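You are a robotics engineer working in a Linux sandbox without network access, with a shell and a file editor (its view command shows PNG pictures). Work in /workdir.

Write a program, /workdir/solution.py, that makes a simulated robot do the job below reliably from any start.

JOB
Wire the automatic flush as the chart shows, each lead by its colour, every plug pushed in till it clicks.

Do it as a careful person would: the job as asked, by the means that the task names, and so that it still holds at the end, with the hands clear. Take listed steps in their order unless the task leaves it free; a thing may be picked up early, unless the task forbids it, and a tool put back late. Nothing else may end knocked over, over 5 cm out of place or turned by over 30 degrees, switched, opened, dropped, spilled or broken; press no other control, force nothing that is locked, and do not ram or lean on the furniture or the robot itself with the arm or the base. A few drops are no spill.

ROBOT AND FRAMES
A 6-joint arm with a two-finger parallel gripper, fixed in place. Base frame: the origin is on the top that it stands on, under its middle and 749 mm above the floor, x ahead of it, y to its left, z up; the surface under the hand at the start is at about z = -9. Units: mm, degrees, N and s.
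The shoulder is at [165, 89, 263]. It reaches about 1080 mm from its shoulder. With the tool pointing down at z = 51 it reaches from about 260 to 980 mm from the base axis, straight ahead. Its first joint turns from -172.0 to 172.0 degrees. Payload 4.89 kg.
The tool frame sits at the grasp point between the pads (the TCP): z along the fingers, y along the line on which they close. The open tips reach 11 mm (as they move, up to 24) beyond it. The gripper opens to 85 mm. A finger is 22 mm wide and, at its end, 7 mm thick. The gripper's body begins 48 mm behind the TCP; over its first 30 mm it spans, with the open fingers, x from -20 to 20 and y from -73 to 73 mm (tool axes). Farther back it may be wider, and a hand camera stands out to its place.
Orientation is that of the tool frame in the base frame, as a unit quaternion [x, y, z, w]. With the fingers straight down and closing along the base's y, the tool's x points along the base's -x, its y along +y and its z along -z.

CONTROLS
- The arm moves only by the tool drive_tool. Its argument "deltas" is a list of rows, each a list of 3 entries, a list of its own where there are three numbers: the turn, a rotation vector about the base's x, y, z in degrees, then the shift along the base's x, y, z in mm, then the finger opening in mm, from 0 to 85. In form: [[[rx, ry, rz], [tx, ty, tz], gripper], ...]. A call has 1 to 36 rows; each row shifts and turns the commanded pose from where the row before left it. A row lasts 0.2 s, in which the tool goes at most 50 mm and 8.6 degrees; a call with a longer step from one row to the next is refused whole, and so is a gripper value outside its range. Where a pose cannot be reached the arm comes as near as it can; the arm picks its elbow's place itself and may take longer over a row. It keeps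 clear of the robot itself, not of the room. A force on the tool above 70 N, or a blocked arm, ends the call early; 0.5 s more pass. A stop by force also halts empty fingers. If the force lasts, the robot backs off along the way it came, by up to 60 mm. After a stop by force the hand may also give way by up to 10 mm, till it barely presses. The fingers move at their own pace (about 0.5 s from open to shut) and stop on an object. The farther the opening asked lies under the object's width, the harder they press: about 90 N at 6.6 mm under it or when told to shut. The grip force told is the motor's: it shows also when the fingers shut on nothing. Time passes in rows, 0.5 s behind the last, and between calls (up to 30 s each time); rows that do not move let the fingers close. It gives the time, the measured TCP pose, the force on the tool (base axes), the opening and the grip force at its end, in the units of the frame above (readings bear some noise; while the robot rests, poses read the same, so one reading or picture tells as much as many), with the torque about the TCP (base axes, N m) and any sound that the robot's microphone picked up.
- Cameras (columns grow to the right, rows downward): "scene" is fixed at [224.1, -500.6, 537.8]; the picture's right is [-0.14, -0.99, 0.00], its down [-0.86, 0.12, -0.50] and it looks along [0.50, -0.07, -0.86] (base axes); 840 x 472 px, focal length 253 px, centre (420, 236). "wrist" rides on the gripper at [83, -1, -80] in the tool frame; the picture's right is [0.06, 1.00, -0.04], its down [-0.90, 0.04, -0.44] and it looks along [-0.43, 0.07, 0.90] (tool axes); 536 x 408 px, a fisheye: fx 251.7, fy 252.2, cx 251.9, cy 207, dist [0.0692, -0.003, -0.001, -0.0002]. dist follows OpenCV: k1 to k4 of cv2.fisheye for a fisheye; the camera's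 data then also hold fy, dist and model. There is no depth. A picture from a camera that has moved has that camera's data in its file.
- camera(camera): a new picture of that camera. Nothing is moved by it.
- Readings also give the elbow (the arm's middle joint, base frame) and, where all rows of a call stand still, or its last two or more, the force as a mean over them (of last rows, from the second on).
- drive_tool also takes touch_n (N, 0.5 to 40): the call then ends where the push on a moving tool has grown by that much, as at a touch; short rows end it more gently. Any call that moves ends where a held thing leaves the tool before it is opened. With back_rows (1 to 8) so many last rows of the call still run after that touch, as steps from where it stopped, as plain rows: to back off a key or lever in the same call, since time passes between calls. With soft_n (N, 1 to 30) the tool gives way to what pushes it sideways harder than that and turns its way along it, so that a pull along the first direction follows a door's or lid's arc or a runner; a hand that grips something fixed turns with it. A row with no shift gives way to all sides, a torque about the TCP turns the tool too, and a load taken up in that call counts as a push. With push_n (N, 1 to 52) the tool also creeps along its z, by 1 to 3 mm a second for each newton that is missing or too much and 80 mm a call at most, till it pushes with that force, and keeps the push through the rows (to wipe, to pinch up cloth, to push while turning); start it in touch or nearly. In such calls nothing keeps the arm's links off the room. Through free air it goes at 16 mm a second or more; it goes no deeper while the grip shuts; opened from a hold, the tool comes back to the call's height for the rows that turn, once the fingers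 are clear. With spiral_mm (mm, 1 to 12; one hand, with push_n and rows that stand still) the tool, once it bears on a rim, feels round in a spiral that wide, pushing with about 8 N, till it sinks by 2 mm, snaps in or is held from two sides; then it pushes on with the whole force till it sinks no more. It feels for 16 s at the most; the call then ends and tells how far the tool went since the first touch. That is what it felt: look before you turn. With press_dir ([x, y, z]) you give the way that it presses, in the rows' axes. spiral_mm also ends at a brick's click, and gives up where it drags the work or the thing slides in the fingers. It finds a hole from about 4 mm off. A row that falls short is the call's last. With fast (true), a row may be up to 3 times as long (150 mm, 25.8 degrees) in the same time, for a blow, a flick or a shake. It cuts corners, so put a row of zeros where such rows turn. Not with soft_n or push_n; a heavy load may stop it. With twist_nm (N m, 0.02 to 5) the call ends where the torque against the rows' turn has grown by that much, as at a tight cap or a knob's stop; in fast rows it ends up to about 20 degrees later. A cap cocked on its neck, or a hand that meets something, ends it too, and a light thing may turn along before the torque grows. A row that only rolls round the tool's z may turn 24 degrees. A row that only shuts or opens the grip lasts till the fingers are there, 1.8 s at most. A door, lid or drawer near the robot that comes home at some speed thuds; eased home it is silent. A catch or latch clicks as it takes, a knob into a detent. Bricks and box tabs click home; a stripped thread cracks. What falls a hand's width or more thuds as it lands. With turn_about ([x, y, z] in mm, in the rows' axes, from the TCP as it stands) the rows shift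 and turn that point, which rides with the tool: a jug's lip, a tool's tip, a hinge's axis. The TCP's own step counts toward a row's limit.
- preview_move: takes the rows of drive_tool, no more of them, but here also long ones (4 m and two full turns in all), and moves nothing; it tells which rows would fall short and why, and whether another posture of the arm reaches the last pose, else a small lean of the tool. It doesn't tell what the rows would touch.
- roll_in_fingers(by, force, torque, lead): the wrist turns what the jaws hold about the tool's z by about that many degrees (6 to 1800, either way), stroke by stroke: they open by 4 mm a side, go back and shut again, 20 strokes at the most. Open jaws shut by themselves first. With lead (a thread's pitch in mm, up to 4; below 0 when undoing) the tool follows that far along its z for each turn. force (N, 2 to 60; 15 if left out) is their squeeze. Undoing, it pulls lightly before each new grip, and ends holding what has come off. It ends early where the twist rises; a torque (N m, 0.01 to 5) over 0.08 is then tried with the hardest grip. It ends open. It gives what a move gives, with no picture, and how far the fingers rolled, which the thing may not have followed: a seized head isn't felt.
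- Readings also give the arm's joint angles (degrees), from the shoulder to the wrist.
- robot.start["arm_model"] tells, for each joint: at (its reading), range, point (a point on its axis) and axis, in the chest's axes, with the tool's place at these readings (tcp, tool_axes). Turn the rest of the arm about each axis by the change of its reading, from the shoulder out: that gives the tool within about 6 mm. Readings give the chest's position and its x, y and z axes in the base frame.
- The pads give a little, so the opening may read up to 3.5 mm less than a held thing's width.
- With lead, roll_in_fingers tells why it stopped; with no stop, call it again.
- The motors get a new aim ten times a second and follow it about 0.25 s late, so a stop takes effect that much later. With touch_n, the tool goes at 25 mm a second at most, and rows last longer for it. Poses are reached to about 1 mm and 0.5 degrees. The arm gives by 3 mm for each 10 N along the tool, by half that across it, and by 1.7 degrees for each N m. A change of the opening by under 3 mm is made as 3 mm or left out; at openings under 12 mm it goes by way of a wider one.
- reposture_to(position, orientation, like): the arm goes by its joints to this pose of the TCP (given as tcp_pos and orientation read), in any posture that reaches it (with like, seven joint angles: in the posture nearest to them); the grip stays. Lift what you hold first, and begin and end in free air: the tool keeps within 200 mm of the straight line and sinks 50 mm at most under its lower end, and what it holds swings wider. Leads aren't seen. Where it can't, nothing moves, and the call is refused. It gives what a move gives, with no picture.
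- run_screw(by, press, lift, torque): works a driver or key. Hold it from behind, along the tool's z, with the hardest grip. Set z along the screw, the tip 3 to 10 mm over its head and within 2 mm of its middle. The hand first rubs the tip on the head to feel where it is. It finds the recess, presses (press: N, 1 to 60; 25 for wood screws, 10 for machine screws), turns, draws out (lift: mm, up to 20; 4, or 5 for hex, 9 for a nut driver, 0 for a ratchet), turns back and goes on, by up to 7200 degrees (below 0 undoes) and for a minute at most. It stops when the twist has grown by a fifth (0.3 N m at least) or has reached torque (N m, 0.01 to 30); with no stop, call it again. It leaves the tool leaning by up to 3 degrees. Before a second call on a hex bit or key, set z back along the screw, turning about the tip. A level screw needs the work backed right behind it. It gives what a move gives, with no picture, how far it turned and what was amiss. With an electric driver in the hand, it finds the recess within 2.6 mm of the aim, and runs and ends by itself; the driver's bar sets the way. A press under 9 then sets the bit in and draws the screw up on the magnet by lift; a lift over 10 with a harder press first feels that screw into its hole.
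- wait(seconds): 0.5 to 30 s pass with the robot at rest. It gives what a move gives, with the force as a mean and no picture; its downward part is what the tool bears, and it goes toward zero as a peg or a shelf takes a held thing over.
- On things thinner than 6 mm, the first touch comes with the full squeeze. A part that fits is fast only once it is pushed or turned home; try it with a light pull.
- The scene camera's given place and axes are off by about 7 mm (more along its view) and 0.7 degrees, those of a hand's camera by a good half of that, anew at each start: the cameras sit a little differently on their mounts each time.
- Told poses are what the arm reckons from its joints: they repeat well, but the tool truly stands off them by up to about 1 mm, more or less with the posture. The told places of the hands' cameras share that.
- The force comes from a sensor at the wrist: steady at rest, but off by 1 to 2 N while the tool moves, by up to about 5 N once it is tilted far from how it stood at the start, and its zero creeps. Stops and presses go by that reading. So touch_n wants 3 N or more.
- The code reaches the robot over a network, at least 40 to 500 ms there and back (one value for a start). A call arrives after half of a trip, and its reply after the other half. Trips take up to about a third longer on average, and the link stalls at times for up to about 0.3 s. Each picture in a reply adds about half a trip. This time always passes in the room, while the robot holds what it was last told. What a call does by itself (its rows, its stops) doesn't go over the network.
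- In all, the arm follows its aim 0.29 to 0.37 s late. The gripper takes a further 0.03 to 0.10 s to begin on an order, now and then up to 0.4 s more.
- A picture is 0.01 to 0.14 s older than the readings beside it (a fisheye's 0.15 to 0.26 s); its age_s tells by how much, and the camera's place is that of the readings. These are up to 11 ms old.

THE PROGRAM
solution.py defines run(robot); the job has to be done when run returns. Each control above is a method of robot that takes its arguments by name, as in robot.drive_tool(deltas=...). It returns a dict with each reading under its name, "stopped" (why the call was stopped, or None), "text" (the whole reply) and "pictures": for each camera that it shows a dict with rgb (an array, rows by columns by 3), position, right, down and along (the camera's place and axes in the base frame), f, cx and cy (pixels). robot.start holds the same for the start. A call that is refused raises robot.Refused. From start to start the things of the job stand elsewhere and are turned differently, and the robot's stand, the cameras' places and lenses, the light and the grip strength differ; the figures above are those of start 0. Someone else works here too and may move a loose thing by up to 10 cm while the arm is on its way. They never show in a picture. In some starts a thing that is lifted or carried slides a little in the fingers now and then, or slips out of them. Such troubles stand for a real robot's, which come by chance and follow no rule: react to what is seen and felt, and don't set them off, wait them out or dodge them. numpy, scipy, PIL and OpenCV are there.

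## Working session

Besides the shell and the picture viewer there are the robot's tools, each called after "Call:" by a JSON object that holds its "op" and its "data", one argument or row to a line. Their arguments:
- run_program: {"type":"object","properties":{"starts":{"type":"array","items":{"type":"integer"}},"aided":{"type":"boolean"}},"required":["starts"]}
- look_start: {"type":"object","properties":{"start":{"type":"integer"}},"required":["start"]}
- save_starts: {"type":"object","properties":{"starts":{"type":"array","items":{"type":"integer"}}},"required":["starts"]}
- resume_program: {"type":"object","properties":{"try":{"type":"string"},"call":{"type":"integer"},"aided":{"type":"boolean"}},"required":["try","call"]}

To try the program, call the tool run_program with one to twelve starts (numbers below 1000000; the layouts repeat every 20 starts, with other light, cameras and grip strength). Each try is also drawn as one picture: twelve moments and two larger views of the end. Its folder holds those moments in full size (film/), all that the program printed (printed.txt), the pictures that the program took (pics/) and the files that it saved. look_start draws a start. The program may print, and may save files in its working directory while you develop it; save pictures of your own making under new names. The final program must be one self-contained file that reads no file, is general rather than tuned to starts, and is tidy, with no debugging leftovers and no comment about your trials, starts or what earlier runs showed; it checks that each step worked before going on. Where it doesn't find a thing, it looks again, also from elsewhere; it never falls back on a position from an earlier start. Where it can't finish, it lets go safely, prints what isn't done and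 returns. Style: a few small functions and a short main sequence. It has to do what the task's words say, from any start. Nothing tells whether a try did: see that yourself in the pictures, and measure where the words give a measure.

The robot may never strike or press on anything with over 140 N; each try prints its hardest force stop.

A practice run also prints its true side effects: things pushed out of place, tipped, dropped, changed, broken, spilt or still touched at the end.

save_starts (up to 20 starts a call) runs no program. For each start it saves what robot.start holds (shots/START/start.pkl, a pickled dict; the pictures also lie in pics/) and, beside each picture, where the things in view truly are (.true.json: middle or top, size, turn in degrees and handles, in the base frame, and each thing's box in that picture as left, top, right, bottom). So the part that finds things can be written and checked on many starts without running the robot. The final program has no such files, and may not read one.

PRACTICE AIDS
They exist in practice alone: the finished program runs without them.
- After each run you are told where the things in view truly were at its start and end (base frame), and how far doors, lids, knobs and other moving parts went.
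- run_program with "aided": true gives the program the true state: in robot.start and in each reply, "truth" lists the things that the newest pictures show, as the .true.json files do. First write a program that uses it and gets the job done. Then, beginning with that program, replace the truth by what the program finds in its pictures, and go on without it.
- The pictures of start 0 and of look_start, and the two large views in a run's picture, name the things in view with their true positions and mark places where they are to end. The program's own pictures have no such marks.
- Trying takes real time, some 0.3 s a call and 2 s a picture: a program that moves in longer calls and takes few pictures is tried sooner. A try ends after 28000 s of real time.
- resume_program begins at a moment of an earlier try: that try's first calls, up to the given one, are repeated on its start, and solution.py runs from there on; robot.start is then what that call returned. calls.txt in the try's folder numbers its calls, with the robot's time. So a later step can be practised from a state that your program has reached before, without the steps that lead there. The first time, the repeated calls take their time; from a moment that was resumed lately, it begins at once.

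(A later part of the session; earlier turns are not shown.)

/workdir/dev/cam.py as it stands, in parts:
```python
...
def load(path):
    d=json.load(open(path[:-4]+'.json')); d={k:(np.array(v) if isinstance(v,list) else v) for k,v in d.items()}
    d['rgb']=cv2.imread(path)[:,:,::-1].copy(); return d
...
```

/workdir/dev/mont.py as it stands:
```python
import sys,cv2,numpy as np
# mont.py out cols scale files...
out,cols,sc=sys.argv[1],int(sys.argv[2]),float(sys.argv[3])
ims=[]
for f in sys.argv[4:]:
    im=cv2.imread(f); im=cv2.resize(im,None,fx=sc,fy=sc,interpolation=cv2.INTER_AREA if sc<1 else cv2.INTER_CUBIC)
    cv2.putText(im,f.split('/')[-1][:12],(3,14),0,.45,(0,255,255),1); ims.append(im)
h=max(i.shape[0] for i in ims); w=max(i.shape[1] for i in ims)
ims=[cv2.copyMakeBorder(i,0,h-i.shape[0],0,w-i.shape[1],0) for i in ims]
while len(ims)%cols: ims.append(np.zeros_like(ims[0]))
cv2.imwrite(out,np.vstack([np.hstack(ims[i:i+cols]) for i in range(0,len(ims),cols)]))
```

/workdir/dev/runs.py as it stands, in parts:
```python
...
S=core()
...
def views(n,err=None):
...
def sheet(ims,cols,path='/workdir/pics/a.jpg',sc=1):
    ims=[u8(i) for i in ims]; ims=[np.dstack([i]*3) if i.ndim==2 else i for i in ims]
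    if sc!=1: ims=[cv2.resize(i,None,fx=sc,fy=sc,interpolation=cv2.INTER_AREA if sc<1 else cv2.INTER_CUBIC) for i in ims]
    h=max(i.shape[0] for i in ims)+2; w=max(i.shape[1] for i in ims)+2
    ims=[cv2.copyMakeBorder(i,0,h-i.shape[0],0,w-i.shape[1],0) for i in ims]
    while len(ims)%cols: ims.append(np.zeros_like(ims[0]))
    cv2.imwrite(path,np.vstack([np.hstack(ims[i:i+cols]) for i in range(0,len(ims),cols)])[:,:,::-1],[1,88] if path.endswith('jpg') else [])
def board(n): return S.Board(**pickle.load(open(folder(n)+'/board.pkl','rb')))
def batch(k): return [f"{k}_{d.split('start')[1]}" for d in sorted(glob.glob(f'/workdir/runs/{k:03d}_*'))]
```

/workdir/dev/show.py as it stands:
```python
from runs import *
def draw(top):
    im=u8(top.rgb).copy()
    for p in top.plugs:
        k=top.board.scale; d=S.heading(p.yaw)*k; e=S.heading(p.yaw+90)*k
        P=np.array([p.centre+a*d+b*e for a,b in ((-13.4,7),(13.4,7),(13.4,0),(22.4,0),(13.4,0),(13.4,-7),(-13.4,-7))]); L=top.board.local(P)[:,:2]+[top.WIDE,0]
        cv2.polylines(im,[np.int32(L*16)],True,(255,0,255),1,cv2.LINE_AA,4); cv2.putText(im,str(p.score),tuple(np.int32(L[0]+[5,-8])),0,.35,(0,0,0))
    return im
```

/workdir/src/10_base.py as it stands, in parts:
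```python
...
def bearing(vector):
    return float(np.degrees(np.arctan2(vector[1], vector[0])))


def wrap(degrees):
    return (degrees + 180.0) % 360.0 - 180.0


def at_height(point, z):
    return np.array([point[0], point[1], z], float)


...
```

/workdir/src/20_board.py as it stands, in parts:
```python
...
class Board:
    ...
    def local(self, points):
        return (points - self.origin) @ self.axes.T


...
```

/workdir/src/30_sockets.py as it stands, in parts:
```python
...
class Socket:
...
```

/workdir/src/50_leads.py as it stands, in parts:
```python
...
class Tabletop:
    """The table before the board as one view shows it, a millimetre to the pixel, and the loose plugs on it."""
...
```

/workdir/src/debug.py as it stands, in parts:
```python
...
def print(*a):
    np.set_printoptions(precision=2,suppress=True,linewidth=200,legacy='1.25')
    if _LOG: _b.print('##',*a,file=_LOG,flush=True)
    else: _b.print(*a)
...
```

View /workdir/start0/pics/000_scene.png

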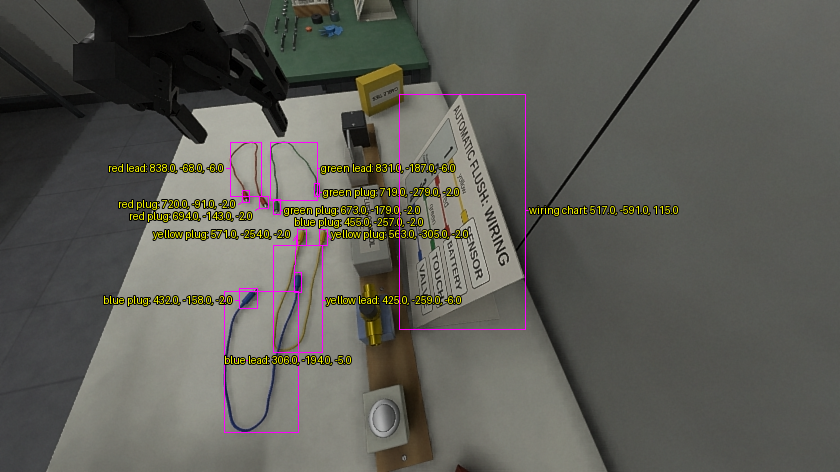

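```bash
cd /workdir/dev && cat > t1.py <<'E'
from show import *
cal=pickle.load(open('cal7.pkl','rb'))
ims=[]
for n in batch(7):
    m,sk=cal[n]; V=views(n,m); b=board(n)
    sk=np.array(sk)
    b.sockets=tuple(S.Socket(p,c) for p,c in zip(sk,'red yellow yellow red green blue blue green'.split()))
    b.yaw=S.bearing(sk[-1]-sk[0])+90; b.scale=np.linalg.norm(sk[5]-sk[2])/144; b.origin=S.at_height(sk.mean(0),sk[:,2].mean()-10-40*b.scale)
    t=S.Tabletop(V[-14],b); ims.append(draw(t)[:400]); print(n,b.origin,b.yaw,b.scale,[ (p.colour,b.local(p.centre)[:2].round(),round(S.wrap(p.yaw-b.yaw))) for p in t.plugs])
sheet(ims,2,sc=0.8)
E
python t1.py; cat ../runs/004_start0/printed.txt | cut -c1-260
```

```text
7_40 [ 543.25 -386.51   -9.13] -85.86028273112049 0.9752592512993414 [('red', array([-167.,  232.]), -64), ('red', array([-201.,  282.]), -76), ('yellow', array([-39., 130.]), 77), ('yellow', array([-28.,  80.]), 77), ('green', array([-144.,  198.]), -86), ('green', array([-184.,   95.]), -89), ('blue', array([ 78., 137.]), 86), ('blue', array([ 94., 236.]), 52)]
7_41 [ 564.54 -357.12   -7.76] -84.04686528176885 0.951138784862918 [('red', array([-50., 272.]), -103), ('red', array([-88., 178.]), -90), ('yellow', array([ 16., 121.]), 107), ('yellow', array([-15.,  21.]), 82), ('green', array([-124.,  119.]), -37), ('green', array([-84.,  59.]), -91), ('blue', array([ 41., 184.]), 110), ('blue', array([117., 184.]), 107)]
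7_42 [ 357.36 -551.6    -4.18] -5.15943816021516 1.0217767107666518 [('red', array([-79., 190.]), -87), ('red', array([-79., 302.]), -109), ('yellow', array([ -0., 215.]), 123), ('yellow', array([-29., 170.]), 124), ('green', array([ -8., 104.]), -104), ('green', array([-55.,  84.]), -103), ('blue', array([ 58., 134.]), 69), ('blue', array([27., 74.]), 66)]
7_43 [ 369.8  -543.67   -1.6 ] -5.757365524595656 0.9688927712591746 [('red', array([-45., 304.]), -64), ('red', array([-75., 255.]), -98), ('yellow', array([-21., 231.]), 33), ('yellow', array([ 72., 116.]), 3), ('green', array([-144.,   75.]), -86), ('green', array([-51.,  81.]), -130), ('blue', array([103., 104.]), 117), ('blue', array([93., 10.]), 86)]
7_44 [657.34  50.05  -7.13] -49.80561240042613 1.0668179246680904 [('red', array([ 13., 237.]), -73), ('yellow', array([-59., 154.]), 55), ('yellow', array([ -0., 159.]), 43), ('green', array([-34.,  43.]), -50), ('green', array([-47.,  27.]), -51), ('blue', array([149.,  74.]), 98), ('blue', array([169.,  98.]), 95)]
7_45 [ 377.61 -559.89   -1.19] -1.1686674612821832 0.9596538066607313 [('red', array([-197.,  234.]), -66), ('red', array([-176.,  131.]), -64), ('yellow', array([-22., 195.]), 82), ('yellow', array([  2., 117.]), 64), ('green', array([-53.,  94.]), -108), ('green', array([-127.,  104.]), -74), ('blue', array([132.,  41.]), 109), ('blue', array([160.,  44.]), 113)]
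7_47 [ 373.47 -544.24   -8.81] -0.7642517321356905 0.9951523569700433 [('red', array([-115.,  244.]), -89), ('red', array([-53., 194.]), -135), ('yellow', array([  7., 190.]), 103), ('yellow', array([ 74., 287.]), 145), ('green', array([ 47., 122.]), -88), ('green', array([-55.,  89.]), -52), ('blue', array([163., 110.]), 28), ('blue', array([206.,  23.]), 55)]
7_48 [ 554.38 -371.6    -7.89] -87.5385129366835 1.0601120091141218 [('red', array([-53., 292.]), -118), ('yellow', array([ 27., 161.]), 96), ('yellow', array([ 21., 108.]), 96), ('green', array([-117.,   77.]), -96), ('green', array([-129.,  140.]), -108), ('blue', array([74., 62.]), 82), ('blue', array([119., 189.]), 123)]
7_49 [ 372.12 -539.71   -0.54] -1.7969188582335107 1.0198538549957539 [('red', array([ 47., 314.]), -117), ('red', array([ 35., 259.]), -111), ('yellow', array([-65., 101.]), 73), ('yellow', array([-83., 184.]), 97), ('green', array([ 4., 68.]), -69), ('green', array([-14.,  79.]), 109), ('blue', array([139.,  36.]), 100), ('blue', array([104.,  53.]), 51)]
7_6 [ 386.45 -520.81   -1.12] -2.422892992306032 1.0196400785735913 [('red', array([-71., 159.]), -85), ('red', array([-121.,  237.]), -126), ('yellow', array([18., 84.]), 81), ('yellow', array([-43., 197.]), 98), ('green', array([-66., 126.]), -89), ('green', array([-85.,  61.]), -104), ('blue', array([160., 116.]), 90), ('blue', array([150., 139.]), 110)]
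```

View /workdir/pics/a.jpg

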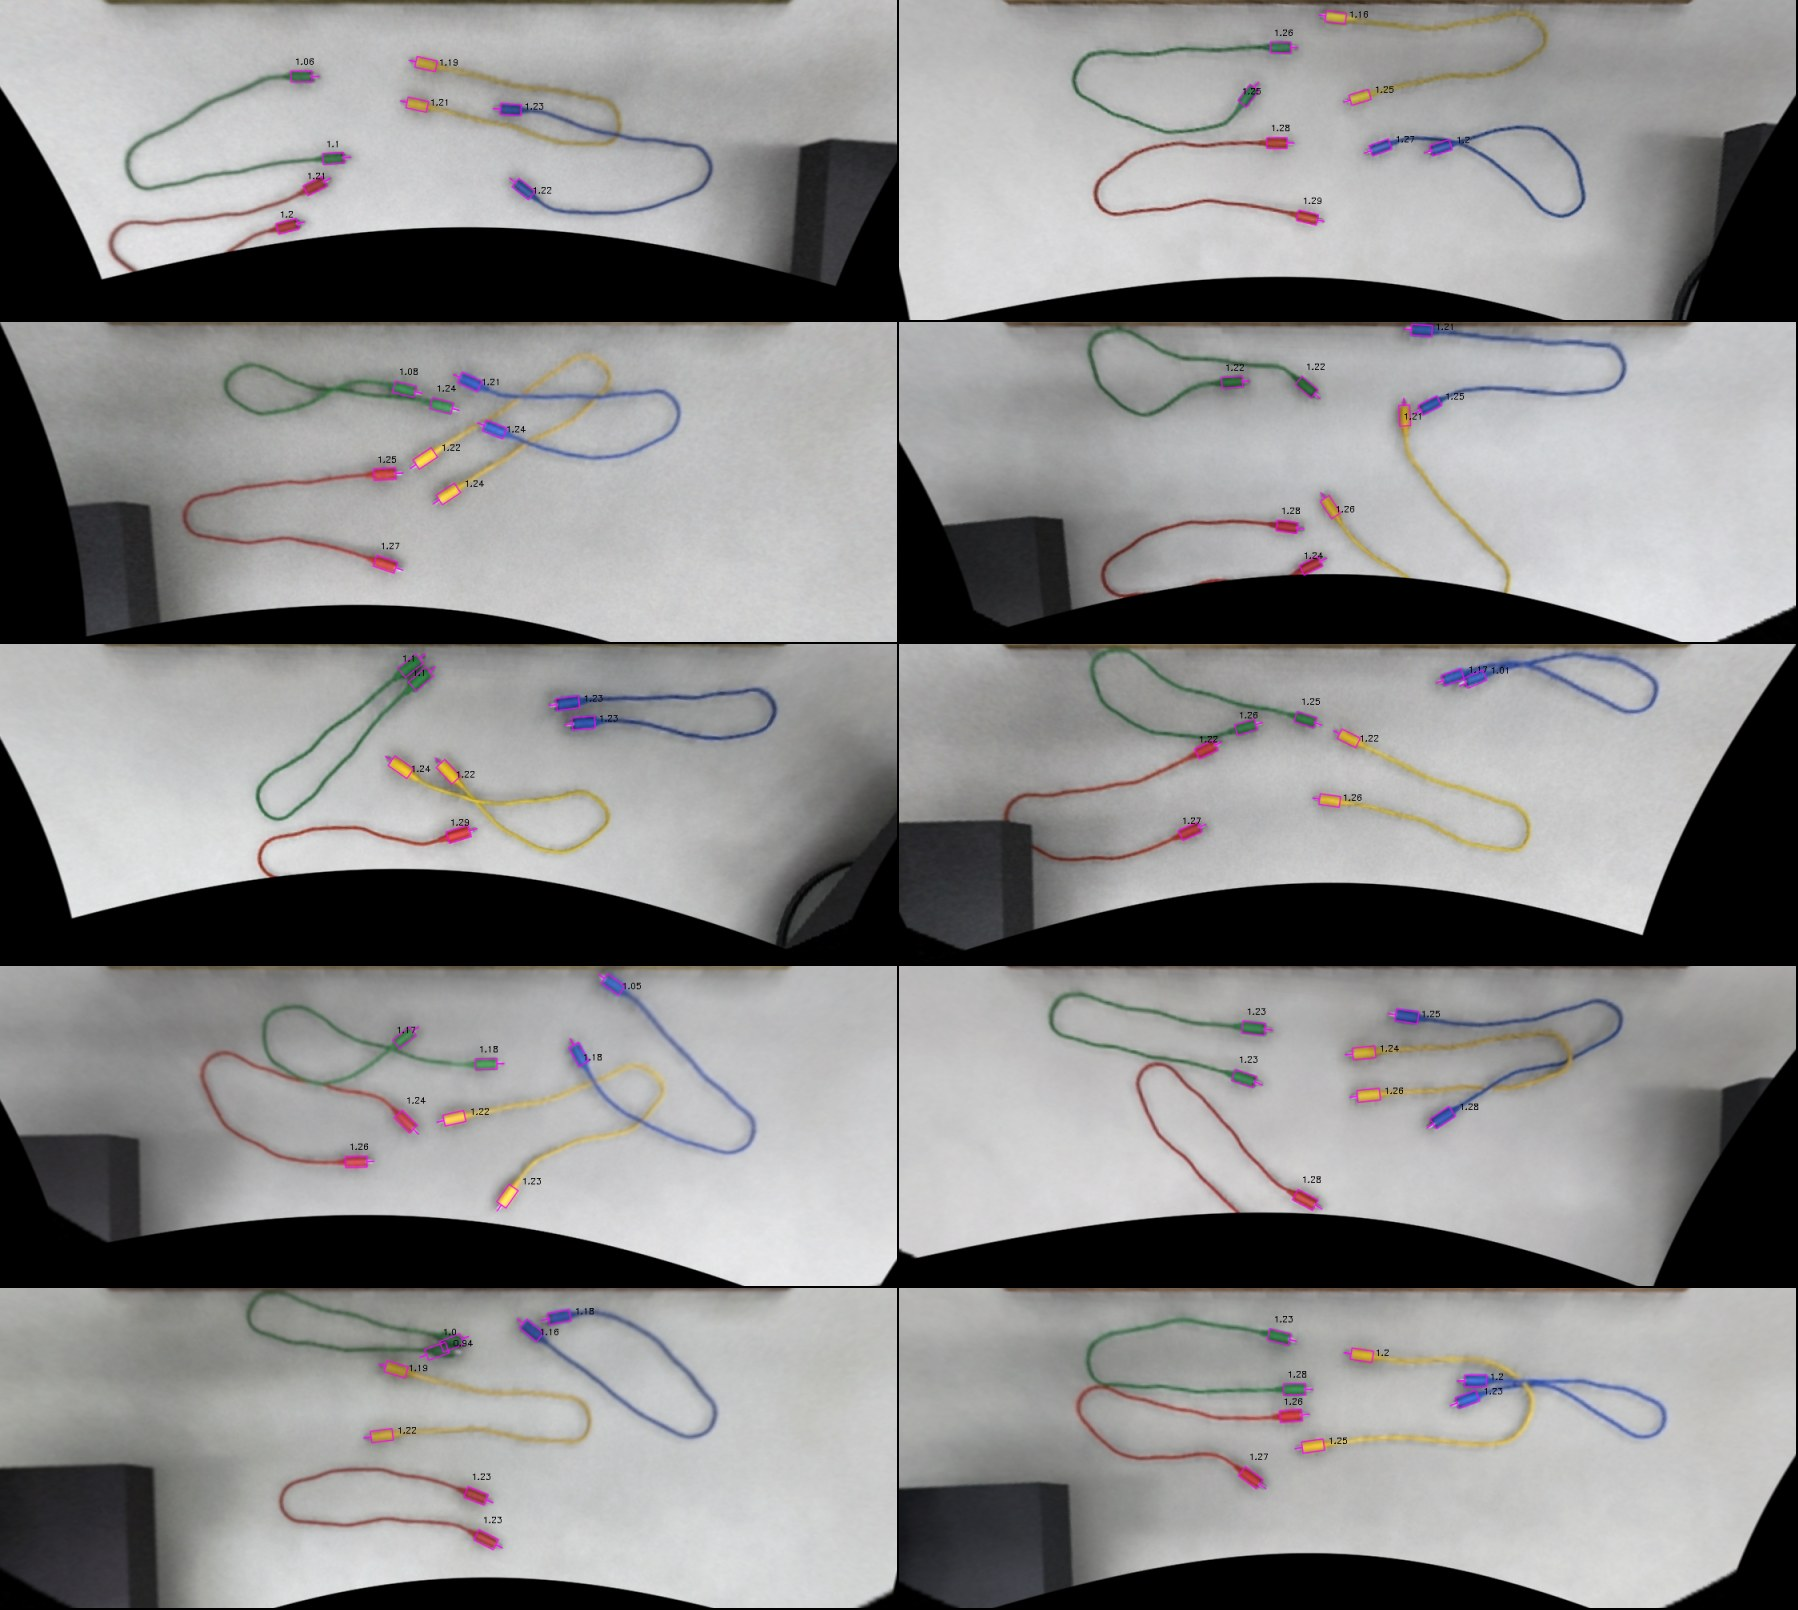

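```bash
cd /workdir && cat runs/004_start0/solution.py; ls runs/004_start0 runs/004_start0/pics; cat runs/004_start0/log.txt 2>/dev/null | cut -c1-260; python dev/mont.py pics/a.jpg 2 1.6 runs/003_start0/pics/006_wrist.png runs/003_start0/pics/008_wrist.png runs/003_start0/pics/011_wrist.png runs/003_start0/pics/013_wrist.png
```

```text
import numpy as np, pickle
from scipy.spatial.transform import Rotation as Rot

def frame(yaw, pitch=0.0):
    """-x of the tool points along heading yaw; pitch>0 tips fingers forward"""
    return Rot.from_euler('z', yaw, degrees=True) * Rot.from_euler('y', 180 - pitch, degrees=True)

class Arm:
    def __init__(s, robot):
        s.r = robot; s.last = robot.start
        s.p = np.array(robot.start['tcp_pos'], float); s.R = Rot.from_quat(robot.start['orientation']); s.g = 85
    def go(s, p=None, R=None, g=None, step=40, **kw):
        p = s.p if p is None else np.array(p, float); R = s.R if R is None else R; g = s.g if g is None else g
        d = p - s.p; rv = np.degrees((R * s.R.inv()).as_rotvec())
        n = int(max(1, np.ceil(np.linalg.norm(d) / step), np.ceil(np.linalg.norm(rv) / 8)))
        s.last = s.r.drive_tool(deltas=[[list(rv / n), list(d / n), g]] * n, **kw)
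        s.p, s.R, s.g = p, R, g
        return s.last



STD=('stopped', 'text', 'time_s', 'tcp_pos', 'orientation', 'ft_force', 'torque', 'width', 'gripper_force', 'joint angles', 'elbow', "joints allow a turn about the tool's z of", 'chest position', 'chest axes', 'truth', 'pictures','mean force')
LOG=open('log.txt','w')
def show(tag, r):
    print(tag,r['time_s'],r['tcp_pos'],r.get('mean force',r['ft_force']),r['torque'],r['width'],r['stopped'] or '',{k:r[k] for k in r if k not in STD and not k.startswith('stopped')},file=LOG,flush=True)
def run(robot):
    a = Arm(robot); a.g=0
    def pic(): robot.camera(camera='wrist')
    def sync(): a.p=np.array(a.last['tcp_pos'])
    def tr(): print([(t['centre'],t['tilt']) for t in robot.camera(camera='scene')['truth'] if t['name']=='yellow plug'],file=LOG,flush=True)
    h=np.radians(-85.7); d=np.array([np.cos(h),np.sin(h),0])
    tr()
    show('pre',a.go(a.p+d*15+[0,0,1.5]))
    for i in range(26):
        r=a.go(a.p+d); show(i,r)
        if np.linalg.norm(r['ft_force'])>50: break
    pic(); tr()
    for i in range(12):
        r=a.go(a.p-d); show(i,r)
        if np.dot(r['ft_force'],d)>20: break
    pic(); tr()
runs/004_start0:
calls.txt
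film
film.png
log.txt
pics
printed.txt
solution.py

runs/004_start0/pics:
012_scene.json
012_scene.png
044_wrist.json
044_wrist.png
045_scene.json
045_scene.png
060_wrist.json
060_wrist.png
061_scene.json
061_scene.png
[([609.0, -339.0, 39.0], 90), ([579.0, -316.0, -2.0], 90)]
pre 11.8 [610.3, -347.1, 59.9] [0.4, 0.1, -0.4] [-0.04, 0.08, 0.0] 13.6  {}
0 12.7 [610.3, -348.0, 59.8] [0.6, -0.2, -0.3] [0.03, 0.12, 0.0] 13.6  {}
1 13.6 [610.2, -349.0, 59.7] [0.0, -0.1, -0.7] [0.03, 0.03, 0.0] 13.6  {}
2 14.6 [610.7, -350.0, 60.3] [0.5, 0.3, -0.7] [-0.04, 0.09, 0.0] 13.6  {}
3 15.5 [610.6, -350.8, 60.3] [0.5, 0.2, -0.6] [-0.03, 0.09, 0.0] 13.6  {}
4 16.4 [610.5, -351.8, 60.3] [0.7, 0.6, -0.7] [-0.09, 0.12, -0.01] 13.6  {}
5 17.4 [611.0, -353.0, 59.9] [-0.4, 0.9, 0.2] [-0.08, 0.12, -0.03] 13.6  {}
6 18.3 [610.9, -353.5, 59.9] [1.0, 1.8, 0.3] [0.02, 0.14, 0.01] 13.6  {}
7 19.2 [610.9, -354.2, 60.0] [1.2, 2.9, 0.7] [0.05, 0.12, 0.02] 13.6  {}
8 20.1 [610.8, -354.7, 60.1] [1.1, 5.0, 0.8] [-0.01, 0.06, 0.03] 13.6  {}
9 21.0 [611.2, -355.3, 60.2] [-1.9, 6.1, 1.6] [0.01, 0.09, -0.05] 13.6  {}
10 22.0 [611.2, -355.9, 60.2] [-2.1, 9.2, 1.8] [-0.01, 0.15, -0.06] 13.6  {}
11 23.1 [611.3, -356.1, 60.2] [-2.3, 10.1, 1.8] [0.04, 0.17, -0.06] 13.6  {}
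12 24.0 [611.4, -356.9, 60.2] [-2.3, 12.1, 2.1] [0.08, 0.14, -0.06] 13.6  {}
13 24.9 [611.4, -357.1, 60.3] [-2.4, 13.0, 2.3] [0.09, 0.14, -0.06] 13.6  {}
14 25.9 [611.4, -357.5, 60.3] [-2.0, 15.2, 2.4] [0.1, 0.15, -0.05] 13.6  {}
15 26.8 [611.4, -357.7, 60.3] [-1.8, 15.9, 2.8] [0.12, 0.19, -0.05] 13.6  {}
16 27.7 [611.2, -358.3, 60.3] [-1.9, 17.7, 3.0] [0.18, 0.12, -0.03] 13.6  {}
17 28.6 [611.6, -360.2, 60.3] [-3.9, 16.8, 3.2] [0.16, 0.09, -0.07] 13.6  {}
18 29.6 [611.7, -361.0, 60.2] [-1.7, 17.4, 2.8] [0.12, 0.11, -0.02] 13.6  {'heard': 'snap'}
19 30.5 [611.6, -361.4, 60.2] [-1.6, 17.3, 3.1] [0.16, 0.08, -0.01] 13.6  {}
20 31.4 [611.9, -362.2, 60.3] [-1.5, 18.9, 3.7] [0.11, 0.2, -0.06] 13.6  {}
21 32.3 [611.9, -362.2, 60.3] [-4.0, 22.7, 4.6] [0.1, 0.18, -0.11] 13.6  {}
22 33.2 [611.9, -362.2, 60.3] [-3.6, 25.9, 5.1] [0.04, 0.23, -0.13] 13.6  {}
23 34.2 [611.9, -362.2, 60.3] [-4.1, 28.6, 5.6] [0.07, 0.14, -0.13] 13.6  {}
24 35.1 [611.9, -362.2, 60.4] [-3.7, 31.5, 6.3] [0.07, 0.17, -0.12] 13.6  {}
25 36.0 [612.0, -362.3, 60.4] [-6.4, 34.9, 7.5] [0.1, 0.21, -0.15] 13.6  {}
[([612.0, -368.0, 40.0], 89), ([604.0, -337.0, -2.0], 90)]
0 37.1 [611.9, -362.3, 60.4] [-3.3, 31.7, 6.3] [0.11, 0.24, -0.1] 13.6  {}
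1 38.0 [611.9, -362.3, 60.4] [-3.5, 28.6, 5.8] [0.15, 0.2, -0.08] 13.6  {}
2 39.0 [611.9, -362.3, 60.3] [-3.9, 25.6, 4.9] [0.17, 0.17, -0.07] 13.6  {}
3 39.9 [612.0, -362.3, 60.3] [-3.3, 22.9, 4.9] [0.13, 0.28, -0.07] 13.6  {}
4 40.8 [611.9, -362.2, 60.2] [-1.8, 19.7, 3.1] [0.09, 0.09, -0.02] 13.6  {}
5 41.7 [611.9, -362.2, 60.2] [-1.4, 16.6, 3.0] [0.1, 0.16, -0.02] 13.6  {}
6 42.6 [611.9, -362.2, 60.1] [-2.0, 13.9, 2.0] [0.08, 0.14, -0.03] 13.6  {}
7 43.5 [611.9, -362.1, 60.1] [-2.2, 11.7, 1.7] [0.0, 0.18, -0.04] 13.6  {}
8 44.5 [611.8, -362.1, 60.0] [0.0, 8.4, 0.4] [-0.01, 0.1, 0.0] 13.6  {}
9 45.4 [611.8, -362.0, 60.0] [0.3, 5.7, -0.2] [-0.05, 0.15, -0.01] 13.6  {}
10 46.3 [611.9, -362.0, 59.9] [0.4, 2.0, -0.5] [-0.03, 0.13, -0.02] 13.6  {}
11 47.2 [611.9, -362.0, 59.9] [0.4, -1.8, -0.7] [-0.11, 0.11, -0.03] 13.6  {}
[([612.0, -369.0, 40.0], 90), ([604.0, -337.0, -2.0], 90)]
```

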